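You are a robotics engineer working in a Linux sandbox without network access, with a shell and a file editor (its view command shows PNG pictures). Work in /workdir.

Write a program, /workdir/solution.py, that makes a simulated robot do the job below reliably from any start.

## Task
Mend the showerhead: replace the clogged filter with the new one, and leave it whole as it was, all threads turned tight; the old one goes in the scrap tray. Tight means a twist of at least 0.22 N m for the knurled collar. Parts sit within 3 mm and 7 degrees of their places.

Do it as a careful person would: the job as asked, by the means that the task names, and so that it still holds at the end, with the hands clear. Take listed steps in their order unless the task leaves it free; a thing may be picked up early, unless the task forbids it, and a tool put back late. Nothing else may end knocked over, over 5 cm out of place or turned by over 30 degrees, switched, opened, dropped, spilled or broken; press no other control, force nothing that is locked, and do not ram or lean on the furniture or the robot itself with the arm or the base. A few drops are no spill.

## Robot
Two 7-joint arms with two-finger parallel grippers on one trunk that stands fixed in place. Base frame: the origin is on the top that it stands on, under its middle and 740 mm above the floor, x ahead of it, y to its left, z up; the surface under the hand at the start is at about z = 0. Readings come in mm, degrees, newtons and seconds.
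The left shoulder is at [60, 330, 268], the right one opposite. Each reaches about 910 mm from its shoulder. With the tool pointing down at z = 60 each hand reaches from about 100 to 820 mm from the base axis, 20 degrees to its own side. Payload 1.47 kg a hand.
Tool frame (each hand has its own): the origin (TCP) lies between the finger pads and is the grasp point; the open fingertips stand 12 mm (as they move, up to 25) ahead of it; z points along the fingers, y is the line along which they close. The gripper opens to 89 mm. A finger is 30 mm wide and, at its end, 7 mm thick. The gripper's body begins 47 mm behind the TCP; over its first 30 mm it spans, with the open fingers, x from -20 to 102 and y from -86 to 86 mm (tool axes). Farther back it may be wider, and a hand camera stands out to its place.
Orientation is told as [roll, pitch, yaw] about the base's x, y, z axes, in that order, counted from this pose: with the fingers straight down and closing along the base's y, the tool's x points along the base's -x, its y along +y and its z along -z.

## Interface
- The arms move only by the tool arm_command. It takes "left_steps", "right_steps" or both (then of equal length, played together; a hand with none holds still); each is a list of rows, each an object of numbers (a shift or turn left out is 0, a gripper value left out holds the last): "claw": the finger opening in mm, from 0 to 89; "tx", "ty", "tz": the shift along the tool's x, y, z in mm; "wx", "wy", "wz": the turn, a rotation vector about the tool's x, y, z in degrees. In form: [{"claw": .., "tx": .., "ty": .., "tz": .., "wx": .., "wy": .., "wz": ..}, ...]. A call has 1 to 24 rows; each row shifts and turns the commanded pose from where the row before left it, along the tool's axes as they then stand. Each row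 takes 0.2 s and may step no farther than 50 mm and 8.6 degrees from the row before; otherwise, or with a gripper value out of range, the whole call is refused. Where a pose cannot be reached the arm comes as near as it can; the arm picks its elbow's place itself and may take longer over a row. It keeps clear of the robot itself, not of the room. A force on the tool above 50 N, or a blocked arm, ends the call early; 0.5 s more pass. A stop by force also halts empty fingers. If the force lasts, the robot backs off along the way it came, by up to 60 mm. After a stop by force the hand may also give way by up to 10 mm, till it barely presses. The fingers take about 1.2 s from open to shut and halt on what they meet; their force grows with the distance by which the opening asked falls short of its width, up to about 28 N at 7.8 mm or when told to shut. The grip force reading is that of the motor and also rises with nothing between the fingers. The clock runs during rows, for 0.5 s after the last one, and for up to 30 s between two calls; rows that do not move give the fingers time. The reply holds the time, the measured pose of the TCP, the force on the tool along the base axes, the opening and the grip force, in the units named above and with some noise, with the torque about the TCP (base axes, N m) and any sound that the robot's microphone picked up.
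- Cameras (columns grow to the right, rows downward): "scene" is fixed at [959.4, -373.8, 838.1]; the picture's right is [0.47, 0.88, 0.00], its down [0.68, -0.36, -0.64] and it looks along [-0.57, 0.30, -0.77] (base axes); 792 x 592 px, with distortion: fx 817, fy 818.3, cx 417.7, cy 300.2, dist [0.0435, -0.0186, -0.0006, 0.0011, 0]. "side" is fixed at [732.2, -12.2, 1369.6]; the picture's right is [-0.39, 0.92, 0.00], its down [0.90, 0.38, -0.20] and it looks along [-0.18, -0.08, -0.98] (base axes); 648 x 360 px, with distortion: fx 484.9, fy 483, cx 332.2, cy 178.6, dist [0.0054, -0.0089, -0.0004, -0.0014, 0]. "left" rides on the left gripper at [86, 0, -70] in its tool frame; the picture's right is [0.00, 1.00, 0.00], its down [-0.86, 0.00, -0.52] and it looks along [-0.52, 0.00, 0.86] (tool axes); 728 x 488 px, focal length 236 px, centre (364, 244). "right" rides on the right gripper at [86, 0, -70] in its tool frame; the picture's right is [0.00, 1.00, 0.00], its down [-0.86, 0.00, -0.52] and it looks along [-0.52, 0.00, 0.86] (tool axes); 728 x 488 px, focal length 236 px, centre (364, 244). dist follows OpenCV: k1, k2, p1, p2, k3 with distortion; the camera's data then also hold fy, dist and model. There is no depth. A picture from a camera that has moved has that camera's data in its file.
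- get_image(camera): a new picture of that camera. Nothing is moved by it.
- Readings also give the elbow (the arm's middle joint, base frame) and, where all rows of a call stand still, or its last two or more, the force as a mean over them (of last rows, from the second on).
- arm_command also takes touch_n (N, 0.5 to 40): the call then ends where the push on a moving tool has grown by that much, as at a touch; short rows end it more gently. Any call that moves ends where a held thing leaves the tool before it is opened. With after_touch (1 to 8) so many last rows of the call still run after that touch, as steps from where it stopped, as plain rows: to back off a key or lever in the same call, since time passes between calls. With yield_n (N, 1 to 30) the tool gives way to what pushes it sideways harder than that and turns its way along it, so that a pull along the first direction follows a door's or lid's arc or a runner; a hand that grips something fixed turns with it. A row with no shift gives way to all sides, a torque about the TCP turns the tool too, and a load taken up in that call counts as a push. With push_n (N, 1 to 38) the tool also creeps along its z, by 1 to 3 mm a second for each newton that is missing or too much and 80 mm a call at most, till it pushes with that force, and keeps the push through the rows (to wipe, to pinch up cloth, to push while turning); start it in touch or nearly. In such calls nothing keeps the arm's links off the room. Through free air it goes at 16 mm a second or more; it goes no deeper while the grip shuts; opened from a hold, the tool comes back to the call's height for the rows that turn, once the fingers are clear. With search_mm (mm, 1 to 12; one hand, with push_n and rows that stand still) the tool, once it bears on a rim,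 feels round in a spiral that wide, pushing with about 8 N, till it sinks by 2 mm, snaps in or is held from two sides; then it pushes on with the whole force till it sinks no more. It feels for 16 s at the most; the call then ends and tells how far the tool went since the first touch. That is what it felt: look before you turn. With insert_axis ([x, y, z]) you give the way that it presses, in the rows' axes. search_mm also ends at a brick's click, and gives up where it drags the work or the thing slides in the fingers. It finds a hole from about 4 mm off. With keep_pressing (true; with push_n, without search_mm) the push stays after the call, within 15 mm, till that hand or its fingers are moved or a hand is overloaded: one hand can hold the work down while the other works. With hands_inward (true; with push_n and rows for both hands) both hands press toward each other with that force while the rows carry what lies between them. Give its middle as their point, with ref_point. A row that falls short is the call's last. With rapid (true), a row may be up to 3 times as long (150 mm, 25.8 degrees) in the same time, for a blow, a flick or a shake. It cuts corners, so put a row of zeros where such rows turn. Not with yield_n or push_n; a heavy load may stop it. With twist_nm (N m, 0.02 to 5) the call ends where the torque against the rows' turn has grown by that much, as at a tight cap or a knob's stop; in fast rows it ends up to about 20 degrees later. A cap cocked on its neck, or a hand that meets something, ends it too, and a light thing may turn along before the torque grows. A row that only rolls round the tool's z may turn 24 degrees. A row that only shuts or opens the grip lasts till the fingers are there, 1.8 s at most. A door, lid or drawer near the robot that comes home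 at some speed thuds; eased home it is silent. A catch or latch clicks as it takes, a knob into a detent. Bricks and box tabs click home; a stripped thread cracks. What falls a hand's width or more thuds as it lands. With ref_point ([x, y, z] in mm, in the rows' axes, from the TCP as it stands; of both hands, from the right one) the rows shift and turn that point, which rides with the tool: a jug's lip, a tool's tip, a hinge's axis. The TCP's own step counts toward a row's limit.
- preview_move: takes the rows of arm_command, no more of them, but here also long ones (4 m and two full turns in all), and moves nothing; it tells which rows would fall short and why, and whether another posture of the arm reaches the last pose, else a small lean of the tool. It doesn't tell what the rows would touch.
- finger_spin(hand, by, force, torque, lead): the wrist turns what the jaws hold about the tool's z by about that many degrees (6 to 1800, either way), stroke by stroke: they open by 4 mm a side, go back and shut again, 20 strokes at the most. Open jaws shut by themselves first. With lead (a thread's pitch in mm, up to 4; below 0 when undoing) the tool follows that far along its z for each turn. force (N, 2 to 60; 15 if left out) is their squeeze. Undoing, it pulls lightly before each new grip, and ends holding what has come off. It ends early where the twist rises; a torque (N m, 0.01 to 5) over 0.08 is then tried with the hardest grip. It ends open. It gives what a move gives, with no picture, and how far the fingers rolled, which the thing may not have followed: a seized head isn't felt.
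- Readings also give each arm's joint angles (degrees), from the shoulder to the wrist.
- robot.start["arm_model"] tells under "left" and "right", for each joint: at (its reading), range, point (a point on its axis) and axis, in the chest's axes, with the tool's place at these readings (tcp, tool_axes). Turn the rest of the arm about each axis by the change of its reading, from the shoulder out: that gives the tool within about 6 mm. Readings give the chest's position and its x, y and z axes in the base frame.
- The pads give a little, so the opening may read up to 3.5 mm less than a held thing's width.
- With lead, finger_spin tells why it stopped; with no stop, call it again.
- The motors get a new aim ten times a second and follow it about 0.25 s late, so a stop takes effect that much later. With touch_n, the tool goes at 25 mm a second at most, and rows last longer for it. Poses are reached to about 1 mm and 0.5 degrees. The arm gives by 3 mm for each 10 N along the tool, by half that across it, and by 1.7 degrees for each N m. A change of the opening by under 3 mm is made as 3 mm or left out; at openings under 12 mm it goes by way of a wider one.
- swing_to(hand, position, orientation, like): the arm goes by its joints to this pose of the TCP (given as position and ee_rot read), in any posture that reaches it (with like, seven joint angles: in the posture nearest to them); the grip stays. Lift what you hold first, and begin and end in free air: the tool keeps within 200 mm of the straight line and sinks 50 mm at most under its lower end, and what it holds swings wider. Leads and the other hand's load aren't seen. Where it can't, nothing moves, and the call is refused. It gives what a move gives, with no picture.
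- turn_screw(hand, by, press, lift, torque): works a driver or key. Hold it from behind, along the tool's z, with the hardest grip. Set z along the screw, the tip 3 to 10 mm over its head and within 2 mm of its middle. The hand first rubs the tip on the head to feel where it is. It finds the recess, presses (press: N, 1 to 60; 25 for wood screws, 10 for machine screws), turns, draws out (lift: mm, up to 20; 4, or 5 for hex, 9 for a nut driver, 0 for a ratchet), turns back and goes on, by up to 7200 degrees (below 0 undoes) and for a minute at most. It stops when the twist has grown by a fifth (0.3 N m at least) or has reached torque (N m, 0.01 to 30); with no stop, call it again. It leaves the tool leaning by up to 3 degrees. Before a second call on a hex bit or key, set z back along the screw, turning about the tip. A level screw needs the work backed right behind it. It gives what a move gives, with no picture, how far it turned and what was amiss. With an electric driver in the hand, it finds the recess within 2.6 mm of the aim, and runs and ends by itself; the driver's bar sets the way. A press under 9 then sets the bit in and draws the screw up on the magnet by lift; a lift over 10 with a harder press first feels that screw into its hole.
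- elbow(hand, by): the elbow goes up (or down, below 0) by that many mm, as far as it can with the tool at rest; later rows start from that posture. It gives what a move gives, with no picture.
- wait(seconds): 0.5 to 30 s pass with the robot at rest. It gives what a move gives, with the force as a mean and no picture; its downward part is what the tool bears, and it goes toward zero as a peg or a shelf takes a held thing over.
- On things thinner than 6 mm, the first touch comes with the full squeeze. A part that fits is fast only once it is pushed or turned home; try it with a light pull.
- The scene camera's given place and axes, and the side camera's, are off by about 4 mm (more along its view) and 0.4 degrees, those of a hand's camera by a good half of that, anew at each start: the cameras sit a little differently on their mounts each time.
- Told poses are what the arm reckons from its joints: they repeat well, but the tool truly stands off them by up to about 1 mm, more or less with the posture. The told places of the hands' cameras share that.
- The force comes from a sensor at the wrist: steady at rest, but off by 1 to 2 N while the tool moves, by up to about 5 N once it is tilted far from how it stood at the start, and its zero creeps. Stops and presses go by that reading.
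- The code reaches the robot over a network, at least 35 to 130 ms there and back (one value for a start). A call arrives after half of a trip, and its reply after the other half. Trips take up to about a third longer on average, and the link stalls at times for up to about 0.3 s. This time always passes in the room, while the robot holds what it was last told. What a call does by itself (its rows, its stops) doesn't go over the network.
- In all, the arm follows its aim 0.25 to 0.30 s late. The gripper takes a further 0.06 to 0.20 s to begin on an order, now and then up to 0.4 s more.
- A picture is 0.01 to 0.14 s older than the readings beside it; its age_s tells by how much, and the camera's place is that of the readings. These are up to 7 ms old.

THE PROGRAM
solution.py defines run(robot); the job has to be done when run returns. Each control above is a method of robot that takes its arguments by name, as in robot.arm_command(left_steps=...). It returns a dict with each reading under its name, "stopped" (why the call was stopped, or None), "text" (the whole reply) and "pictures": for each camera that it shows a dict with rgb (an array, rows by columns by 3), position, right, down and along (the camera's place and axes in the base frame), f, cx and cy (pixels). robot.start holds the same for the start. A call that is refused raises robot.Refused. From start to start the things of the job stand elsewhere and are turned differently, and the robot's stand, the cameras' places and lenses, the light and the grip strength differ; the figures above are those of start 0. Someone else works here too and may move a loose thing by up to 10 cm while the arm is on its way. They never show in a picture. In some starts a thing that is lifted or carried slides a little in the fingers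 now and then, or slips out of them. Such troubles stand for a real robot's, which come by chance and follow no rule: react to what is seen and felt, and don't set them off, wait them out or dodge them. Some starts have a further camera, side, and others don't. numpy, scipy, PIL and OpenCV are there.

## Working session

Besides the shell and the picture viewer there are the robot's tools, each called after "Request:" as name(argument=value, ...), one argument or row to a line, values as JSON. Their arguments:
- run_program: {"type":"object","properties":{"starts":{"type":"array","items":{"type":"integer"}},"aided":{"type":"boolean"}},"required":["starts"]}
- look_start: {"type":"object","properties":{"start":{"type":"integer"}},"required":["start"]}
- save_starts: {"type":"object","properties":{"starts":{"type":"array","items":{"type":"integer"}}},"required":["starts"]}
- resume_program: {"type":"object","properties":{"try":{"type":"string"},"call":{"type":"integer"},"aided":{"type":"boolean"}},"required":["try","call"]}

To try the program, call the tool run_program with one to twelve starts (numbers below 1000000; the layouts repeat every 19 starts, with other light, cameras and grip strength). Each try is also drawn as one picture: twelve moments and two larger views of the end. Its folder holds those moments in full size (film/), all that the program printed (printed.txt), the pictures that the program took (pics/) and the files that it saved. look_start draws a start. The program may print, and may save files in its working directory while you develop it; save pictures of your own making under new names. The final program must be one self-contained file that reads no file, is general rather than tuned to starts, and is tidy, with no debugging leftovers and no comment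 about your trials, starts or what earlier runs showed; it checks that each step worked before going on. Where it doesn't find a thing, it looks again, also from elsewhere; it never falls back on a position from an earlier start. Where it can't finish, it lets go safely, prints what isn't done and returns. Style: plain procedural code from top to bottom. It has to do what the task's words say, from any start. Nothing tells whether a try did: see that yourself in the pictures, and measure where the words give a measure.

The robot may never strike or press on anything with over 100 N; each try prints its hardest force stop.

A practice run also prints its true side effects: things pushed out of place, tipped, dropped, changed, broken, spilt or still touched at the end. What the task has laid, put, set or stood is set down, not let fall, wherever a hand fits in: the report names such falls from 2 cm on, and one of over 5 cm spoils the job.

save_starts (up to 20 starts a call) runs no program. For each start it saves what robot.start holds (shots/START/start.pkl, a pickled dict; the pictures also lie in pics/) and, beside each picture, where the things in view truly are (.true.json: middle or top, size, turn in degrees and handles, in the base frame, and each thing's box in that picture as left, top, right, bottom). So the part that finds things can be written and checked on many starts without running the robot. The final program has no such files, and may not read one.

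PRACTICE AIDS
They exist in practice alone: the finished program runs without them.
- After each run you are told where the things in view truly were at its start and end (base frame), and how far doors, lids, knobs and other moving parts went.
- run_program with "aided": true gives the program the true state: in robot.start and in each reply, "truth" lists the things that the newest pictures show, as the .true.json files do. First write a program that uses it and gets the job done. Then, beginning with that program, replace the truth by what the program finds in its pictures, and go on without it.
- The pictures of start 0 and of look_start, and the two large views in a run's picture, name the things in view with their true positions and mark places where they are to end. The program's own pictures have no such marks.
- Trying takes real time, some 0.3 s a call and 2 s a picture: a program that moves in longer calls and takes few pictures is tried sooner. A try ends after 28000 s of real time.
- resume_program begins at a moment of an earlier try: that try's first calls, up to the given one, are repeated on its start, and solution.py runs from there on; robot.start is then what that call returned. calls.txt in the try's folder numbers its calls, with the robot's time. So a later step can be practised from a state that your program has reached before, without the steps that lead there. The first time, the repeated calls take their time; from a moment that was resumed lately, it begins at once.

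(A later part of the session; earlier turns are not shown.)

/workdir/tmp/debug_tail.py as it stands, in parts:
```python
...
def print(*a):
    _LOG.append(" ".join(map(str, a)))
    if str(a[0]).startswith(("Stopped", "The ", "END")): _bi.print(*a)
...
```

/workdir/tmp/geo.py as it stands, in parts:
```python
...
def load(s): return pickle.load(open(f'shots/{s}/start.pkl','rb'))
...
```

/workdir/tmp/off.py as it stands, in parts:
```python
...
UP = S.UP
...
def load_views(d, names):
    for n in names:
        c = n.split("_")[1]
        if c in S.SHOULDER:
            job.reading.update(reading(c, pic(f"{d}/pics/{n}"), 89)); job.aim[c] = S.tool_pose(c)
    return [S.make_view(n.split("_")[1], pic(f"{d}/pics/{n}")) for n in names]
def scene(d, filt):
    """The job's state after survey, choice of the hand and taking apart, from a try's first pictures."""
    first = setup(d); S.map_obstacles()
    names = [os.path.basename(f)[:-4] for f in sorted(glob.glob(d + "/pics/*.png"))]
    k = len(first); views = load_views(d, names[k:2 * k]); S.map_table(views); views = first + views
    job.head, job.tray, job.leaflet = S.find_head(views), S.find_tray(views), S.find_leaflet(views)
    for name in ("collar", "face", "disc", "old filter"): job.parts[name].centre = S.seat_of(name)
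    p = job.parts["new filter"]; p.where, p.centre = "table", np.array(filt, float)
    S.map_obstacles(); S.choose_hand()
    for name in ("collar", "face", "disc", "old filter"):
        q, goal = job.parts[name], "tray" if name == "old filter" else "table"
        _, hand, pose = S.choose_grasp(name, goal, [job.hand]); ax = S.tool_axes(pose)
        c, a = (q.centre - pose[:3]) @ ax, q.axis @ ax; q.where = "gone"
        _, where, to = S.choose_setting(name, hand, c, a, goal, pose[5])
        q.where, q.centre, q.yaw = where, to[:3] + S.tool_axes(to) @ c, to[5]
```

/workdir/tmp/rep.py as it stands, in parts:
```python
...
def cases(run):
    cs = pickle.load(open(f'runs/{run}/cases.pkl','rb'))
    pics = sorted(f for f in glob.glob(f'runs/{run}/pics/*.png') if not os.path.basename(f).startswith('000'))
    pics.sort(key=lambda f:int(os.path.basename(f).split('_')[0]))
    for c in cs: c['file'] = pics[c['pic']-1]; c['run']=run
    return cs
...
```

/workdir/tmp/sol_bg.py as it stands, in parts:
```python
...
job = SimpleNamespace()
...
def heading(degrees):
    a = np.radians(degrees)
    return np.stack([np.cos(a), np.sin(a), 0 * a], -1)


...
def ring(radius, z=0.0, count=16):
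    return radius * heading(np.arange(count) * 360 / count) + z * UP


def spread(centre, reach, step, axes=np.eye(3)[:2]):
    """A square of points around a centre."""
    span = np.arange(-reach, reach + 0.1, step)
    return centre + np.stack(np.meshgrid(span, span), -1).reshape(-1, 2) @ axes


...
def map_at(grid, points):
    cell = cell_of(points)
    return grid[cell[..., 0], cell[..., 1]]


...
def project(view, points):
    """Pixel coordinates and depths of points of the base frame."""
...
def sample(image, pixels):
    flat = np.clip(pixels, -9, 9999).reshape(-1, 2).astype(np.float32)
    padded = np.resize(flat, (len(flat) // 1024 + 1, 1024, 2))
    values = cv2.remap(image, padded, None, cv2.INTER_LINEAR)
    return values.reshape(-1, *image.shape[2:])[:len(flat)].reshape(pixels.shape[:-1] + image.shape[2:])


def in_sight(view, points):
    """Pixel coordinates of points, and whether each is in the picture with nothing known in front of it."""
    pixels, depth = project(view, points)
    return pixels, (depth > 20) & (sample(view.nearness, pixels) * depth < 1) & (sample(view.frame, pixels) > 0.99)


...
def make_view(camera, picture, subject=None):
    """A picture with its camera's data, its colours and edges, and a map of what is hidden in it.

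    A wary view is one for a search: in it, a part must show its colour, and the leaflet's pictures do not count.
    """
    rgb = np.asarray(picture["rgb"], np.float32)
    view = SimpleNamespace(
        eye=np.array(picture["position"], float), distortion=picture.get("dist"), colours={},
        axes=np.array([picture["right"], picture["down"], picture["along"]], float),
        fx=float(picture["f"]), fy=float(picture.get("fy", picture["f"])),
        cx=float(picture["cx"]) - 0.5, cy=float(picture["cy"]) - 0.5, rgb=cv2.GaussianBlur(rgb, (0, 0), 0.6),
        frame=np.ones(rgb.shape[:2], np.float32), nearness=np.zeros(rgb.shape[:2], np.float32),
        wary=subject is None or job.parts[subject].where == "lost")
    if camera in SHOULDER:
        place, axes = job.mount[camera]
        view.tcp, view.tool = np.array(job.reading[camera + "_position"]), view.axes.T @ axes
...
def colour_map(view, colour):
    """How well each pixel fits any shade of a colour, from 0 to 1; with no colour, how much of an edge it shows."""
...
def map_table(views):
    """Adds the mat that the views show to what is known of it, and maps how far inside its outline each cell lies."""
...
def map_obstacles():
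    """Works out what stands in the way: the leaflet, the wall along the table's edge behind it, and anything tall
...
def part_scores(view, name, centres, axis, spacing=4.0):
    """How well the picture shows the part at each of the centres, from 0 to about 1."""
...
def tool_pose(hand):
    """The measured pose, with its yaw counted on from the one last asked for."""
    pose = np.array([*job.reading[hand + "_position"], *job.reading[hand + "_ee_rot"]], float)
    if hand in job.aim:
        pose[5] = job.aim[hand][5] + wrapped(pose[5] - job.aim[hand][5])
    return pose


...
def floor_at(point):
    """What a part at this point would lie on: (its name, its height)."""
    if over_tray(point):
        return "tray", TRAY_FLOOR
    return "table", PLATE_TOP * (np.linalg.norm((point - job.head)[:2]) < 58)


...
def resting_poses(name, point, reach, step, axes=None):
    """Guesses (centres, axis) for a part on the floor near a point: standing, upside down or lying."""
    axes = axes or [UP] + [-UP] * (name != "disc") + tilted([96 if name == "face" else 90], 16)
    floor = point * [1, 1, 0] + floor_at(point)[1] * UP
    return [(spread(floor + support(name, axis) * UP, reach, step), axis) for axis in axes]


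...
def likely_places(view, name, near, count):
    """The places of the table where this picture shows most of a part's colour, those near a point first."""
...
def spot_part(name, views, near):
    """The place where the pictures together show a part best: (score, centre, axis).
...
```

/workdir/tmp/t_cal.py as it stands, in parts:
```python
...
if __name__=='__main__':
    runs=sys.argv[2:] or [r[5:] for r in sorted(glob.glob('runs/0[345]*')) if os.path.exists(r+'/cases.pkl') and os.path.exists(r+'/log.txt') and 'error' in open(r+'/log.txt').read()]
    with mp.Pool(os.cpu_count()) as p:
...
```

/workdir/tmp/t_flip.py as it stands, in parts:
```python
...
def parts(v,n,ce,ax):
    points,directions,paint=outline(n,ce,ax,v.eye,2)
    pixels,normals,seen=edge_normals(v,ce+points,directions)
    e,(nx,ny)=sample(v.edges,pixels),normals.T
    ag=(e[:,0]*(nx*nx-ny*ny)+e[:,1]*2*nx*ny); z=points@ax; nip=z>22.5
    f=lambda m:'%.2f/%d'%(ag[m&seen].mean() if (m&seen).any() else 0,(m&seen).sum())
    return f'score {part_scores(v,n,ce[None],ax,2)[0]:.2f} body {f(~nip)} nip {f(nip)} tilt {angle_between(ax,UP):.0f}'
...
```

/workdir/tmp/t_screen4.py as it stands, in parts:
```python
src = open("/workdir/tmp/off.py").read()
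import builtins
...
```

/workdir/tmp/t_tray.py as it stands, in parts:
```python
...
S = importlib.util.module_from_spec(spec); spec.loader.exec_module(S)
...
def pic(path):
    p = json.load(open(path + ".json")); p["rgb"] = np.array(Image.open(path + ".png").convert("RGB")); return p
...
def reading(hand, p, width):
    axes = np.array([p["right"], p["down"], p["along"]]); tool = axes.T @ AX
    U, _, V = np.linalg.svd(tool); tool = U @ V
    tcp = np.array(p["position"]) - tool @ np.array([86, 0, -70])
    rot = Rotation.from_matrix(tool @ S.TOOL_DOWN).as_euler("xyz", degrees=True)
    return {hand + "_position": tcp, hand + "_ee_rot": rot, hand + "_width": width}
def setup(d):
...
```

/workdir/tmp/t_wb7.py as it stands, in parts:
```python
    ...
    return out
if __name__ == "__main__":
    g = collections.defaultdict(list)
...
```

View /workdir/tmp/m2.png

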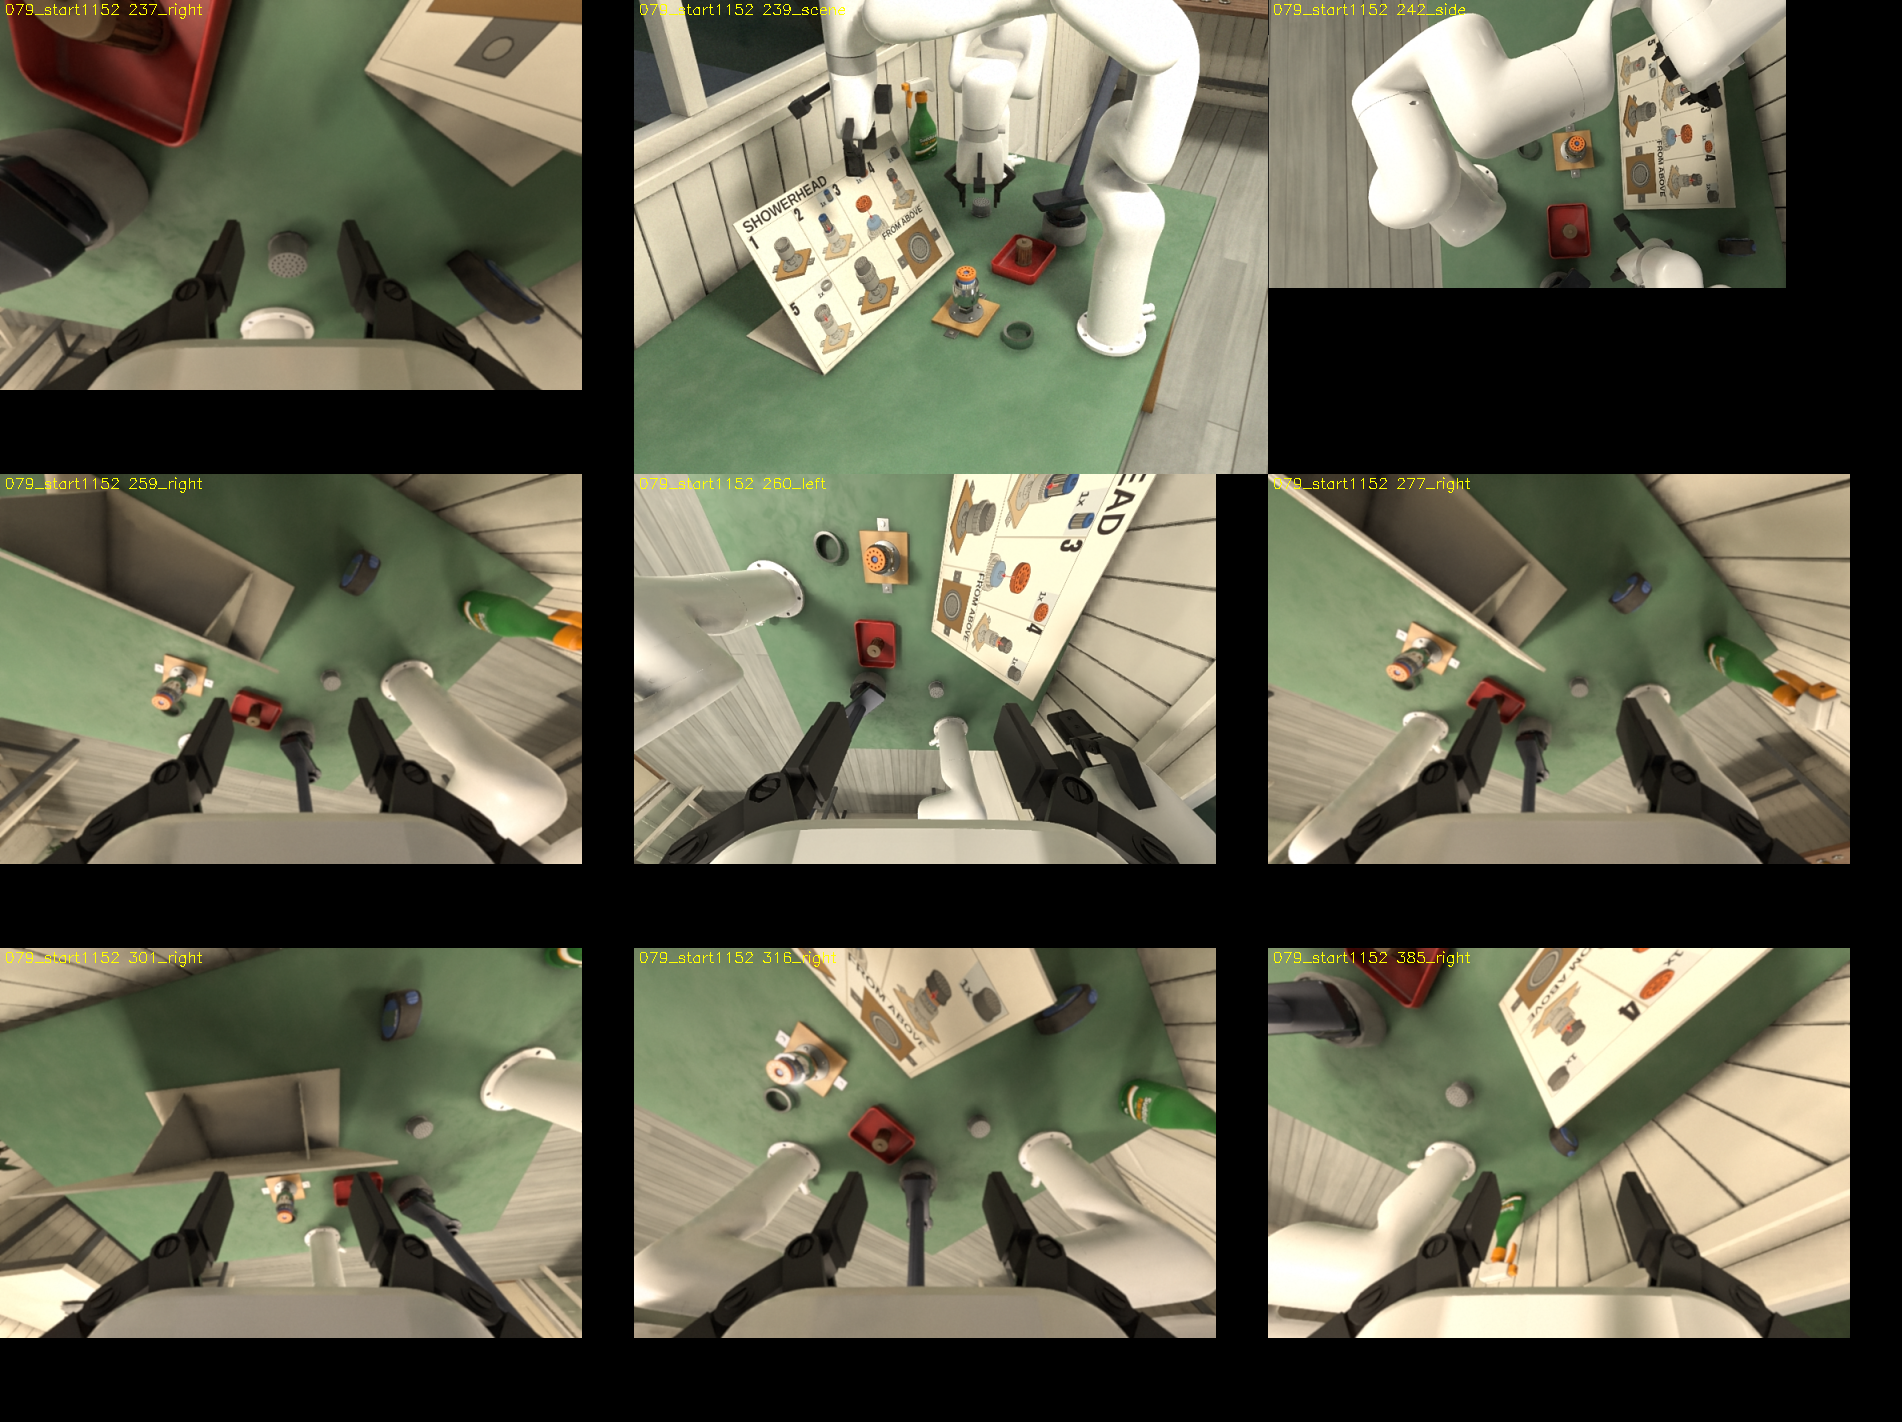

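```bash
cd /workdir; cat > tmp/bench.py <<'EOF'
"""Sets of pictures of all cameras, taken while parts lay on the table, with where these were measured from close by."""
exec(open("/workdir/tmp/off.py").read())
def sets_of(d):
    names = sorted((os.path.basename(f)[:-4] for f in glob.glob(d + "/pics/*.png")), key=lambda n: int(n.split("_")[0]))
    later = [n for n in names if not n.startswith("000")]
    cs = pickle.load(open(d + "/cases.pkl", "rb")); out = []
    for i, n in enumerate(later):
        k = int(n.split("_")[0]); s = [m for m in later[i:i + 4] if int(m.split("_")[0]) - k == later.index(m) - i]
        if n.endswith("scene") and [m.split("_")[1] for m in s[:3]] == ["scene", "right", "left"]:
            s = s[:3 + (len(s) > 3 and s[3].endswith("side"))]
            before, after = [c for c in cs if c["pic"] <= i], [c for c in cs if c["pic"] > i]
            out.append((s, before[-1]["state"] if before else None, [c["state"] for c in after]))
    return out
def collect(d):
    items, survey = [], None
    for s, before, after in sets_of(d):
        survey = survey or s
        if before is None or not after: continue
        places = {}
        for name in S.SHAPES:
            held = next((j for j, a in enumerate(after) if a["parts"][name].where == "hand"), None)
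            if not held: continue
            p, q = before["parts"][name], after[held - 1]["parts"][name]
            if q.where not in ("table", "tray"): continue
            still = p.where in ("table", "tray") and np.linalg.norm(p.centre - q.centre) < 12
            subject = after[0]["parts"][name].misses != p.misses or p.where in ("hand", "lost") or not still
            places[name] = (q.centre, q.axis, still, q.misses[0] if q.misses else None, q.fell)
        if places: items.append(dict(d=d, survey=survey, s=s, state=before, places=places))
    return items
if __name__ == "__main__":
    items = []
    for d in sorted(glob.glob("/workdir/runs/0[5-9]*")):
        if os.path.exists(d + "/cases.pkl") and os.path.exists(d + "/pics/000_scene.png"):
            try: items += collect(d)
            except Exception as e: print(d, repr(e))
    pickle.dump(items, open("/workdir/tmp/bench.pkl", "wb"))
    import collections
    print(len(items), len({i["d"] for i in items}), collections.Counter((n, bool(p[2])) for i in items for n, p in i["places"].items()))
EOF
python tmp/bench.py
```

```text
/workdir/runs/054_start121 ValueError('The truth value of an array with more than one element is ambiguous. Use a.any() or a.all()')
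/workdir/runs/054_start122 ValueError('The truth value of an array with more than one element is ambiguous. Use a.any() or a.all()')
/workdir/runs/054_start128 ValueError('The truth value of an array with more than one element is ambiguous. Use a.any() or a.all()')
/workdir/runs/054_start130 ValueError('The truth value of an array with more than one element is ambiguous. Use a.any() or a.all()')
/workdir/runs/054_start131 ValueError('The truth value of an array with more than one element is ambiguous. Use a.any() or a.all()')
/workdir/runs/055_start132 ValueError('The truth value of an array with more than one element is ambiguous. Use a.any() or a.all()')
/workdir/runs/055_start133 ValueError('The truth value of an array with more than one element is ambiguous. Use a.any() or a.all()')
/workdir/runs/055_start134 ValueError('The truth value of an array with more than one element is ambiguous. Use a.any() or a.all()')
/workdir/runs/055_start135 ValueError('The truth value of an array with more than one element is ambiguous. Use a.any() or a.all()')
/workdir/runs/055_start136 ValueError('The truth value of an array with more than one element is ambiguous. Use a.any() or a.all()')
/workdir/runs/055_start137 ValueError('The truth value of an array with more than one element is ambiguous. Use a.any() or a.all()')
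/workdir/runs/055_start138 ValueError('The truth value of an array with more than one element is ambiguous. Use a.any() or a.all()')
/workdir/runs/055_start142 ValueError('The truth value of an array with more than one element is ambiguous. Use a.any() or a.all()')
/workdir/runs/055_start143 ValueError('The truth value of an array with more than one element is ambiguous. Use a.any() or a.all()')
/workdir/runs/057_start144 ValueError('The truth value of an array with more than one element is ambiguous. Use a.any() or a.all()')
/workdir/runs/057_start145 ValueError('The truth value of an array with more than one element is ambiguous. Use a.any() or a.all()')
/workdir/runs/057_start146 ValueError('The truth value of an array with more than one element is ambiguous. Use a.any() or a.all()')
/workdir/runs/057_start147 ValueError('The truth value of an array with more than one element is ambiguous. Use a.any() or a.all()')
/workdir/runs/057_start149 ValueError('The truth value of an array with more than one element is ambiguous. Use a.any() or a.all()')
/workdir/runs/057_start150 ValueError('The truth value of an array with more than one element is ambiguous. Use a.any() or a.all()')
/workdir/runs/057_start151 ValueError('The truth value of an array with more than one element is ambiguous. Use a.any() or a.all()')
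/workdir/runs/057_start153 ValueError('The truth value of an array with more than one element is ambiguous. Use a.any() or a.all()')
/workdir/runs/057_start154 ValueError('The truth value of an array with more than one element is ambiguous. Use a.any() or a.all()')
/workdir/runs/057_start161 ValueError('The truth value of an array with more than one element is ambiguous. Use a.any() or a.all()')
32 15 Counter({('collar', True): 26, ('face', False): 15, ('face', True): 13, ('new filter', True): 12, ('disc', True): 9, ('new filter', False): 6, ('disc', False): 5, ('old filter', False): 4, ('collar', False): 3, ('old filter', True): 1})
```

```bash
cd /workdir; sed -i '/subject = after/d; s#runs/0\[5-9\]\*#runs/0[4-9]*#' tmp/bench.py; python tmp/bench.py
cat > tmp/bench2.py <<'EOF'
exec(open("/workdir/tmp/off.py").read())
items = pickle.load(open("/workdir/tmp/bench.pkl", "rb")); _cache = {}
def prepare(item, name, seed=0):
    """The job's state for a search of this part in this set; gives the views and the point to look near."""
    d = item["d"]
    if _cache.get("d") != d:
        first = setup(d); S.map_obstacles(); S.map_table(load_views(d, item["survey"]))
        _cache.update(d=d, mat=job.mat.copy(), inside=job.inside.copy())
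    st = copy.deepcopy(item["state"]); reading_ = st.pop("reading"); vars(job).update(st); job.reading.update(reading_)
    job.mat, job.inside = _cache["mat"].copy(), _cache["inside"].copy()
    for n, q in job.parts.items():
        for k, v in (("by_ends", False), ("searches", 0), ("fell", False), ("ever_fell", False)): vars(q).setdefault(k, v)
        if n in item["places"]: q.centre, q.axis, q.where = *item["places"][n][:2], S.floor_at(item["places"][n][0])[0]
        elif q.where == "hand": q.where = "lost"
    centre, axis, still, miss, fell = item["places"][name]; part = job.parts[name]
    dice = np.random.default_rng(seed)
    near = centre + dice.uniform(50, 100) * S.heading(dice.uniform(0, 360)) if still or miss is None else miss
    part.where, part.misses, part.fell = "lost", [near], bool(fell) and not still
    part.centre = near; part.axis = UP
    for n in item["s"]:
        c = n.split("_")[1]
        if c in S.SHOULDER: job.reading.update(reading(c, pic(f"{d}/pics/{n}"), job.reading[c + "_width"] if job.reading[c + "_width"] > 45 else 65)); job.aim[c] = S.tool_pose(c)
    views = [S.make_view(n.split("_")[1], pic(f"{d}/pics/{n}"), name) for n in item["s"]]
    S.map_table(views); S.map_obstacles()
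    return views, near, centre, axis
if __name__ == "__main__":
    for item in items:
        if "1152" not in item["d"] or "face" not in item["places"]: continue
        views, near, centre, axis = prepare(item, "face")
        print(item["s"][0], centre.round(), "->", [np.round(x, 2) for x in S.spot_part("face", views, near)])
        for n, v in zip(item["s"], views):
            lp = S.likely_places(v, "face", near, 30); rank = [i for i, p in enumerate(lp) if np.linalg.norm((p - centre)[:2]) < 25]
            print("    ", n, "rank", rank, "seen", S.in_sight(v, S.spread(centre, 10, 10))[1].mean().round(1), "score", S.part_scores(v, "face", S.spread(centre, 12, 2), axis).max().round(2), "chroma", S.sample(v.chroma, S.project(v, centre[None] + 10 * UP)[0]).round(2), "light", S.sample(v.light, S.project(v, centre[None] + 10 * UP)[0]).round(2))
EOF
time python tmp/bench2.py
```

```text
/workdir/runs/041_start48 AttributeError("'types.SimpleNamespace' object has no attribute 'fell'")
/workdir/runs/041_start50 AttributeError("'types.SimpleNamespace' object has no attribute 'fell'")
/workdir/runs/041_start51 AttributeError("'types.SimpleNamespace' object has no attribute 'fell'")
/workdir/runs/041_start53 AttributeError("'types.SimpleNamespace' object has no attribute 'fell'")
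/workdir/runs/041_start54 AttributeError("'types.SimpleNamespace' object has no attribute 'fell'")
/workdir/runs/041_start55 AttributeError("'types.SimpleNamespace' object has no attribute 'fell'")
/workdir/runs/041_start58 AttributeError("'types.SimpleNamespace' object has no attribute 'fell'")
/workdir/runs/041_start59 AttributeError("'types.SimpleNamespace' object has no attribute 'fell'")
/workdir/runs/041_start60 AttributeError("'types.SimpleNamespace' object has no attribute 'fell'")
/workdir/runs/041_start62 AttributeError("'types.SimpleNamespace' object has no attribute 'fell'")
/workdir/runs/041_start63 AttributeError("'types.SimpleNamespace' object has no attribute 'fell'")
/workdir/runs/042_start53 AttributeError("'types.SimpleNamespace' object has no attribute 'fell'")
/workdir/runs/042_start65 AttributeError("'types.SimpleNamespace' object has no attribute 'fell'")
/workdir/runs/042_start67 AttributeError("'types.SimpleNamespace' object has no attribute 'fell'")
/workdir/runs/042_start69 AttributeError("'types.SimpleNamespace' object has no attribute 'fell'")
/workdir/runs/042_start70 AttributeError("'types.SimpleNamespace' object has no attribute 'fell'")
/workdir/runs/043_start77 AttributeError("'types.SimpleNamespace' object has no attribute 'fell'")
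/workdir/runs/043_start79 AttributeError("'types.SimpleNamespace' object has no attribute 'fell'")
/workdir/runs/043_start82 AttributeError("'types.SimpleNamespace' object has no attribute 'fell'")
133 40 Counter({('collar', True): 100, ('face', True): 78, ('new filter', True): 56, ('disc', True): 50, ('new filter', False): 40, ('disc', False): 33, ('face', False): 28, ('collar', False): 26, ('old filter', False): 10, ('old filter', True): 1})
239_scene [ 148. -150.   15.] -> [np.float64(0.47), array([ -81.  , -370.  ,   23.57]), array([ 0.92, -0.38, -0.1 ])]
     239_scene rank [] seen 0.0 score 0.02 chroma [[-0.03 -0.02]] light [-0.24]
     240_right rank [0] seen 1.0 score 0.62 chroma [[-0.01 -0.  ]] light [0.21]
     241_left rank [12] seen 0.1 score 0.13 chroma [[-0.01 -0.  ]] light [0.04]
     242_side rank [] seen 0.0 score 0.02 chroma [[-0.01 -0.01]] light [0.78]
258_scene [ 148. -150.   15.] -> [np.float64(0.28), array([-165.  ,  264.  ,   23.57]), array([-0.7,  0.7, -0.1])]
     258_scene rank [] seen 1.0 score 0.13 chroma [[-0.01 -0.01]] light [-0.16]
     259_right rank [0] seen 1.0 score 0.36 chroma [[-0.02 -0.01]] light [0.23]
     260_left rank [0] seen 1.0 score 0.39 chroma [[-0.03 -0.02]] light [-0.08]
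     261_side rank [0] seen 0.7 score 0.55 chroma [[-0.01 -0.  ]] light [-0.02]
276_scene [ 148. -150.   15.] -> [np.float64(0.41), array([ -69.  , -343.  ,   23.57]), array([ 0.92, -0.38, -0.1 ])]
     276_scene rank [0] seen 1.0 score 0.11 chroma [[-0.01 -0.01]] light [-0.19]
     277_right rank [0] seen 1.0 score 0.36 chroma [[-0.02 -0.01]] light [0.1]
     278_left rank [0] seen 1.0 score 0.44 chroma [[-0.02 -0.01]] light [-0.03]
     279_side rank [] seen 0.0 score 0.01 chroma [[-0.   -0.01]] light [0.48]
300_scene [ 148. -150.   15.] -> [np.float64(0.43), array([  99.  , -348.  ,   23.57]), array([-0.38,  0.92, -0.1 ])]
     300_scene rank [] seen 1.0 score 0.1 chroma [[-0.02 -0.02]] light [-0.1]
     301_right rank [0] seen 1.0 score 0.39 chroma [[-0.01  0.01]] light [0.21]
     302_left rank [] seen 0.0 score 0.08 chroma [[-0.05 -0.08]] light [-1.07]
     303_side rank [0] seen 0.7 score 0.48 chroma [[ 0. -0.]] light [0.07]
315_scene [ 148. -150.   15.] -> [np.float64(0.41), array([-197.  , -273.  ,   23.57]), array([ 0.7, -0.7, -0.1])]
     315_scene rank [0] seen 1.0 score 0.1 chroma [[-0.02 -0.03]] light [-0.14]
     316_right rank [0] seen 1.0 score 0.39 chroma [[-0.03 -0.02]] light [0.06]
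     317_left rank [0] seen 1.0 score 0.37 chroma [[-0.02 -0.01]] light [-0.13]
     318_side rank [0] seen 0.7 score 0.56 chroma [[-0.01 -0.  ]] light [-0.09]
345_scene [ 148. -150.   15.] -> [np.float64(0.42), array([-189.  , -290.  ,   23.57]), array([ 0.7, -0.7, -0.1])]
     345_scene rank [0] seen 1.0 score 0.1 chroma [[-0.03 -0.01]] light [-0.15]
     346_right rank [0] seen 1.0 score 0.38 chroma [[-0.01 -0.01]] light [0.18]
     347_left rank [0] seen 1.0 score 0.38 chroma [[-0.01 -0.01]] light [0.]
     348_side rank [] seen 0.0 score 0.01 chroma [[ 0.   -0.01]] light [0.75]
365_scene [ 148. -150.   15.] -> [np.float64(0.35), array([-202.  , -277.  ,   23.57]), array([ 0.7, -0.7, -0.1])]
     365_scene rank [0] seen 1.0 score 0.09 chroma [[-0.02 -0.02]] light [-0.1]
     366_right rank [0] seen 1.0 score 0.46 chroma [[-0.01  0.  ]] light [0.32]
     367_left rank [0] seen 1.0 score 0.35 chroma [[-0.02 -0.02]] light [-0.13]
     368_side rank [0] seen 0.7 score 0.53 chroma [[-0. -0.]] light [0.07]
384_scene [ 148. -150.   15.] -> [np.float64(0.31), array([ 147. , -149. ,   15.2]), array([0., 0., 1.])]
     384_scene rank [0] seen 1.0 score 0.13 chroma [[-0.02 -0.02]] light [-0.12]
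     385_right rank [0] seen 1.0 score 0.39 chroma [[-0.02 -0.  ]] light [0.27]
     386_left rank [0] seen 1.0 score 0.51 chroma [[0.01 0.01]] light [-0.12]
     387_side rank [0] seen 0.7 score 0.51 chroma [[-0.   -0.01]] light [-0.02]
real	1m9.794s
user	1m10.231s
sys	0m0.921s
```

```bash
cd /workdir; cat > tmp/bench3.py <<'EOF'
exec(open("/workdir/tmp/bench2.py").read().split('if __name__')[0])
from multiprocessing import Pool
def candidates(name, views, near):
    out = []
    for vi, view in enumerate(views):
        for rank, place in enumerate(S.likely_places(view, name, near, 5)):
            guesses = S.resting_poses(name, place, 21, 3)
            scores = [S.part_scores(view, name, centres, axis, 6) for centres, axis in guesses]
            best = np.argmax([s.max() for s in scores])
            centre, axis = guesses[best][0][scores[best].argmax()], guesses[best][1]
            if scores[best].max() > 0.2:
                axis = UP if axis[2] < -0.9 else axis
                each = [(float(S.part_scores(o, name, S.spread(centre, 12, 2), axis).max()), float(S.in_sight(o, S.spread(centre, 10, 10))[1].mean()), float(o.fx / np.linalg.norm(o.eye - centre))) for o in views]
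                around = []
                for o in views:
                    px, seen = S.in_sight(o, centre * [1, 1, 0] + S.ring(50, 0, 24)); around.append((float((S.sample(S.colour_map(o, "mat"), px) * seen).sum()), int(seen.sum())))
                out.append(dict(view=vi, rank=rank, centre=centre, axis=axis, own=float(scores[best].max()), each=each, around=around, inside=float(S.map_at(job.inside, centre)), room=float(S.map_at(job.room[3], centre))))
    return out
def one(group):
    cv2.setNumThreads(1); out = []
    for k, item in group:
        for name in item["places"]:
            try:
                views, near, centre, axis = prepare(item, name, k)
                out.append(dict(k=k, d=item["d"], s=item["s"], name=name, near=near, centre=centre, axis=axis, still=item["places"][name][2], fell=job.parts[name].fell, cands=candidates(name, views, near)))
            except Exception as e: print(item["d"], name, repr(e), flush=True)
    return out
if __name__ == "__main__":
    groups = {}
    for k, item in enumerate(items): groups.setdefault(item["d"], []).append((k, item))
    with Pool(2) as p: r = sum(p.map(one, list(groups.values()), 1), [])
    pickle.dump(r, open("/workdir/tmp/bench3.pkl", "wb")); print(len(r))
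EOF
export OMP_NUM_THREADS=1 OPENBLAS_NUM_THREADS=1; time python tmp/bench3.py
```

```text
Still running in the background as job /tmp/bash_jobs.1000/7af35b3b3899 (pid 21506).
```

```bash
cd /workdir; cat /tmp/bash_jobs.1000/7af35b3b3899/stdout | tail; cat > tmp/bench4.py <<'EOF'
import pickle, numpy as np, collections
r = pickle.load(open("/workdir/tmp/bench3.pkl", "rb"))
dist = lambda a, b: float(np.linalg.norm((a - b)[:2]))
def base(c):
    e = [s for s, seen, _ in c["each"] if seen > 0.7]; return sum(e) / (len(e) + 0.5)
def around(c):
    a, n = np.sum(c["around"], 0); return (a + 3) / (n + 6)
def evaluate(rule, show=False):
    res = collections.defaultdict(collections.Counter)
    for x in r:
        cs = sorted(x["cands"], key=lambda c: -rule(c, x)); good = [i for i, c in enumerate(cs) if dist(c["centre"], x["centre"]) < 25]
        k = "absent" if not good else "first" if good[0] == 0 else "beaten"
        res[x["name"]][k] += 1
        if show and k == "beaten":
            g, b = cs[good[0]], cs[0]
            print(x["d"][14:], x["s"][0][:3], x["name"], "fell" if x["fell"] else "", "true", x["centre"].round(), round(base(g), 2), round(around(g), 2), round(dist(g["centre"], x["near"])), "| false", b["centre"].round(), b["axis"][2].round(1), round(base(b), 2), round(around(b), 2), round(dist(b["centre"], x["near"])))
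    return {n: dict(v) for n, v in res.items()}
if __name__ == "__main__":
    print(evaluate(lambda c, x: base(c)))
    d = sorted(round(dist(x["centre"], x["near"])) for x in {(x["d"], x["name"], tuple(x["centre"].round(-1))): x for x in r if not x["still"]}.values()); print(d)
    for scale in (400, 250, 150): print(scale, evaluate(lambda c, x: base(c) / (1 + (dist(c["centre"], x["near"]) / scale) ** 2)))
    for w in (0.5, 1): print("around", w, evaluate(lambda c, x: base(c) * (1 - w + w * around(c))))
    print(evaluate(lambda c, x: base(c) * (0.5 + 0.5 * around(c)) / (1 + (dist(c["centre"], x["near"]) / 300) ** 2), True))
EOF
python tmp/bench4.py
```

```text
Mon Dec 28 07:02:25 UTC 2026
422
{'collar': {'first': 118, 'absent': 8}, 'face': {'first': 85, 'beaten': 19, 'absent': 2}, 'disc': {'first': 67, 'absent': 11, 'beaten': 5}, 'new filter': {'beaten': 3, 'first': 80, 'absent': 13}, 'old filter': {'first': 7, 'beaten': 1, 'absent': 3}}
[0, 1, 1, 1, 1, 1, 1, 2, 2, 2, 3, 3, 3, 4, 4, 4, 5, 5, 6, 6, 6, 7, 7, 8, 8, 9, 9, 11, 11, 12, 14, 15, 19, 19, 20, 21, 21, 21, 23, 24, 29, 44, 48, 48, 50, 50, 55, 56, 58, 63, 65, 68, 68, 72, 73, 74, 75, 75, 81, 83, 85, 87, 87, 88, 92, 92, 99, 118, 128, 137, 162, 164, 180, 187, 221, 263, 267, 334]
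400 {'collar': {'first': 118, 'absent': 8}, 'face': {'first': 99, 'beaten': 5, 'absent': 2}, 'disc': {'first': 68, 'absent': 11, 'beaten': 4}, 'new filter': {'beaten': 3, 'first': 80, 'absent': 13}, 'old filter': {'first': 7, 'beaten': 1, 'absent': 3}}
250 {'collar': {'first': 118, 'absent': 8}, 'face': {'first': 102, 'beaten': 2, 'absent': 2}, 'disc': {'first': 68, 'absent': 11, 'beaten': 4}, 'new filter': {'beaten': 2, 'first': 81, 'absent': 13}, 'old filter': {'first': 7, 'beaten': 1, 'absent': 3}}
150 {'collar': {'first': 118, 'absent': 8}, 'face': {'first': 102, 'beaten': 2, 'absent': 2}, 'disc': {'first': 70, 'absent': 11, 'beaten': 2}, 'new filter': {'beaten': 2, 'first': 81, 'absent': 13}, 'old filter': {'first': 8, 'absent': 3}}
around 0.5 {'collar': {'first': 118, 'absent': 8}, 'face': {'first': 92, 'beaten': 12, 'absent': 2}, 'disc': {'first': 67, 'absent': 11, 'beaten': 5}, 'new filter': {'beaten': 2, 'first': 81, 'absent': 13}, 'old filter': {'first': 7, 'beaten': 1, 'absent': 3}}
around 1 {'collar': {'first': 118, 'absent': 8}, 'face': {'first': 96, 'beaten': 8, 'absent': 2}, 'disc': {'first': 68, 'absent': 11, 'beaten': 4}, 'new filter': {'beaten': 2, 'first': 81, 'absent': 13}, 'old filter': {'first': 7, 'beaten': 1, 'absent': 3}}
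045_start201 206 new filter fell true [312.  73.  30.] 0.0 0.75 5 | false [ 606. -284.   17.] 0.0 0.13 0.69 457
054_start128 337 disc  true [175. 173.   4.] 0.0 0.75 98 | false [131.  68.  28.] 0.0 0.21 0.63 183
054_start128 389 new filter  true [271. 132.  30.] 0.0 0.71 60 | false [-173.  250.   17.] 0.0 0.34 0.19 399
055_start139 232 old filter fell true [ 266. -147.   18.] 0.19 0.93 8 | false [325. -73.  30.] 1.0 0.23 0.77 90
055_start140 131 face fell true [365.  -3.  24.] 0.0 0.77 71 | false [539.  67.  24.] -0.1 0.38 0.41 175
057_start144 162 face  true [249. 120.  15.] 0.33 0.63 89 | false [327.  65.  24.] -0.1 0.32 0.76 65
057_start145 173 disc  true [421. 220.   4.] 0.19 0.9 72 | false [354. 182.  28.] 0.0 0.27 0.66 141
057_start145 182 disc  true [421. 220.   4.] 0.17 0.93 97 | false [355. 179.  28.] 0.0 0.26 0.68 136
057_start145 217 disc  true [421. 220.   4.] 0.18 0.9 80 | false [355. 179.  28.] 0.0 0.25 0.67 152
079_start1152 300 face  true [ 148. -150.   15.] 0.2 0.88 88 | false [  99. -348.   24.] -0.1 0.43 0.71 290
{'collar': {'first': 118, 'absent': 8}, 'face': {'first': 101, 'beaten': 3, 'absent': 2}, 'disc': {'first': 68, 'absent': 11, 'beaten': 4}, 'new filter': {'beaten': 2, 'first': 81, 'absent': 13}, 'old filter': {'first': 7, 'beaten': 1, 'absent': 3}}
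```

```bash
cd /workdir; cat > tmp/bench5.py <<'EOF'
exec(open("/workdir/tmp/bench2.py").read().split('if __name__')[0])
exec(open("/workdir/tmp/bench4.py").read().split('if __name__')[0])
todo = [x for x in r if not any(dist(c["centre"], x["centre"]) < 25 and base(c) > 0.22 for c in x["cands"])]
print(len(todo), "of", len(r))
todo = [x for x in r if "1152" in x["d"] and x["name"] == "face"][1:3] + todo
tiles = []
for j, x in enumerate(todo):
    item = items[x["k"]]; row = []
    for n in item["s"]:
        p = pic(f"{x['d']}/pics/{n}")
        v = S.SimpleNamespace(eye=np.array(p["position"], float), axes=np.array([p["right"], p["down"], p["along"]], float), distortion=p.get("dist"), fx=p["f"], fy=p.get("fy", p["f"]), cx=p["cx"] - .5, cy=p["cy"] - .5)
        px, depth = S.project(v, x["centre"][None]); half = int(np.clip(55 * v.fx / depth[0], 15, 150)); u, w = np.clip(px[0], -500, 1500).astype(int)
        im = np.pad(p["rgb"], ((1700, 1700), (1700, 1700), (0, 0)))[w + 1700 - half:w + 1700 + half, u + 1700 - half:u + 1700 + half]
        row.append(cv2.resize(im, (90, 90), interpolation=cv2.INTER_CUBIC))
    while len(row) < 4: row.append(row[0] * 0)
    g = [base(c) for c in x["cands"] if dist(c["centre"], x["centre"]) < 25]
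    t = np.ascontiguousarray(np.vstack([np.zeros((14, 360, 3), np.uint8), np.hstack(row)])); cv2.putText(t, f"{x['d'][14:]} {x['s'][0][:3]} {x['name']} {max(g, default=-1):.2f}", (2, 11), 0, 0.4, (255, 255, 0), 1); tiles.append(np.pad(t, ((0, 0), (0, 10), (0, 0))))
while len(tiles) % 5: tiles.append(tiles[0] * 0)
Image.fromarray(np.vstack([np.hstack(tiles[i:i + 5]) for i in range(0, len(tiles), 5)])).save("/workdir/tmp/m2.png")
EOF
python tmp/bench5.py
```

```text
47 of 422
```

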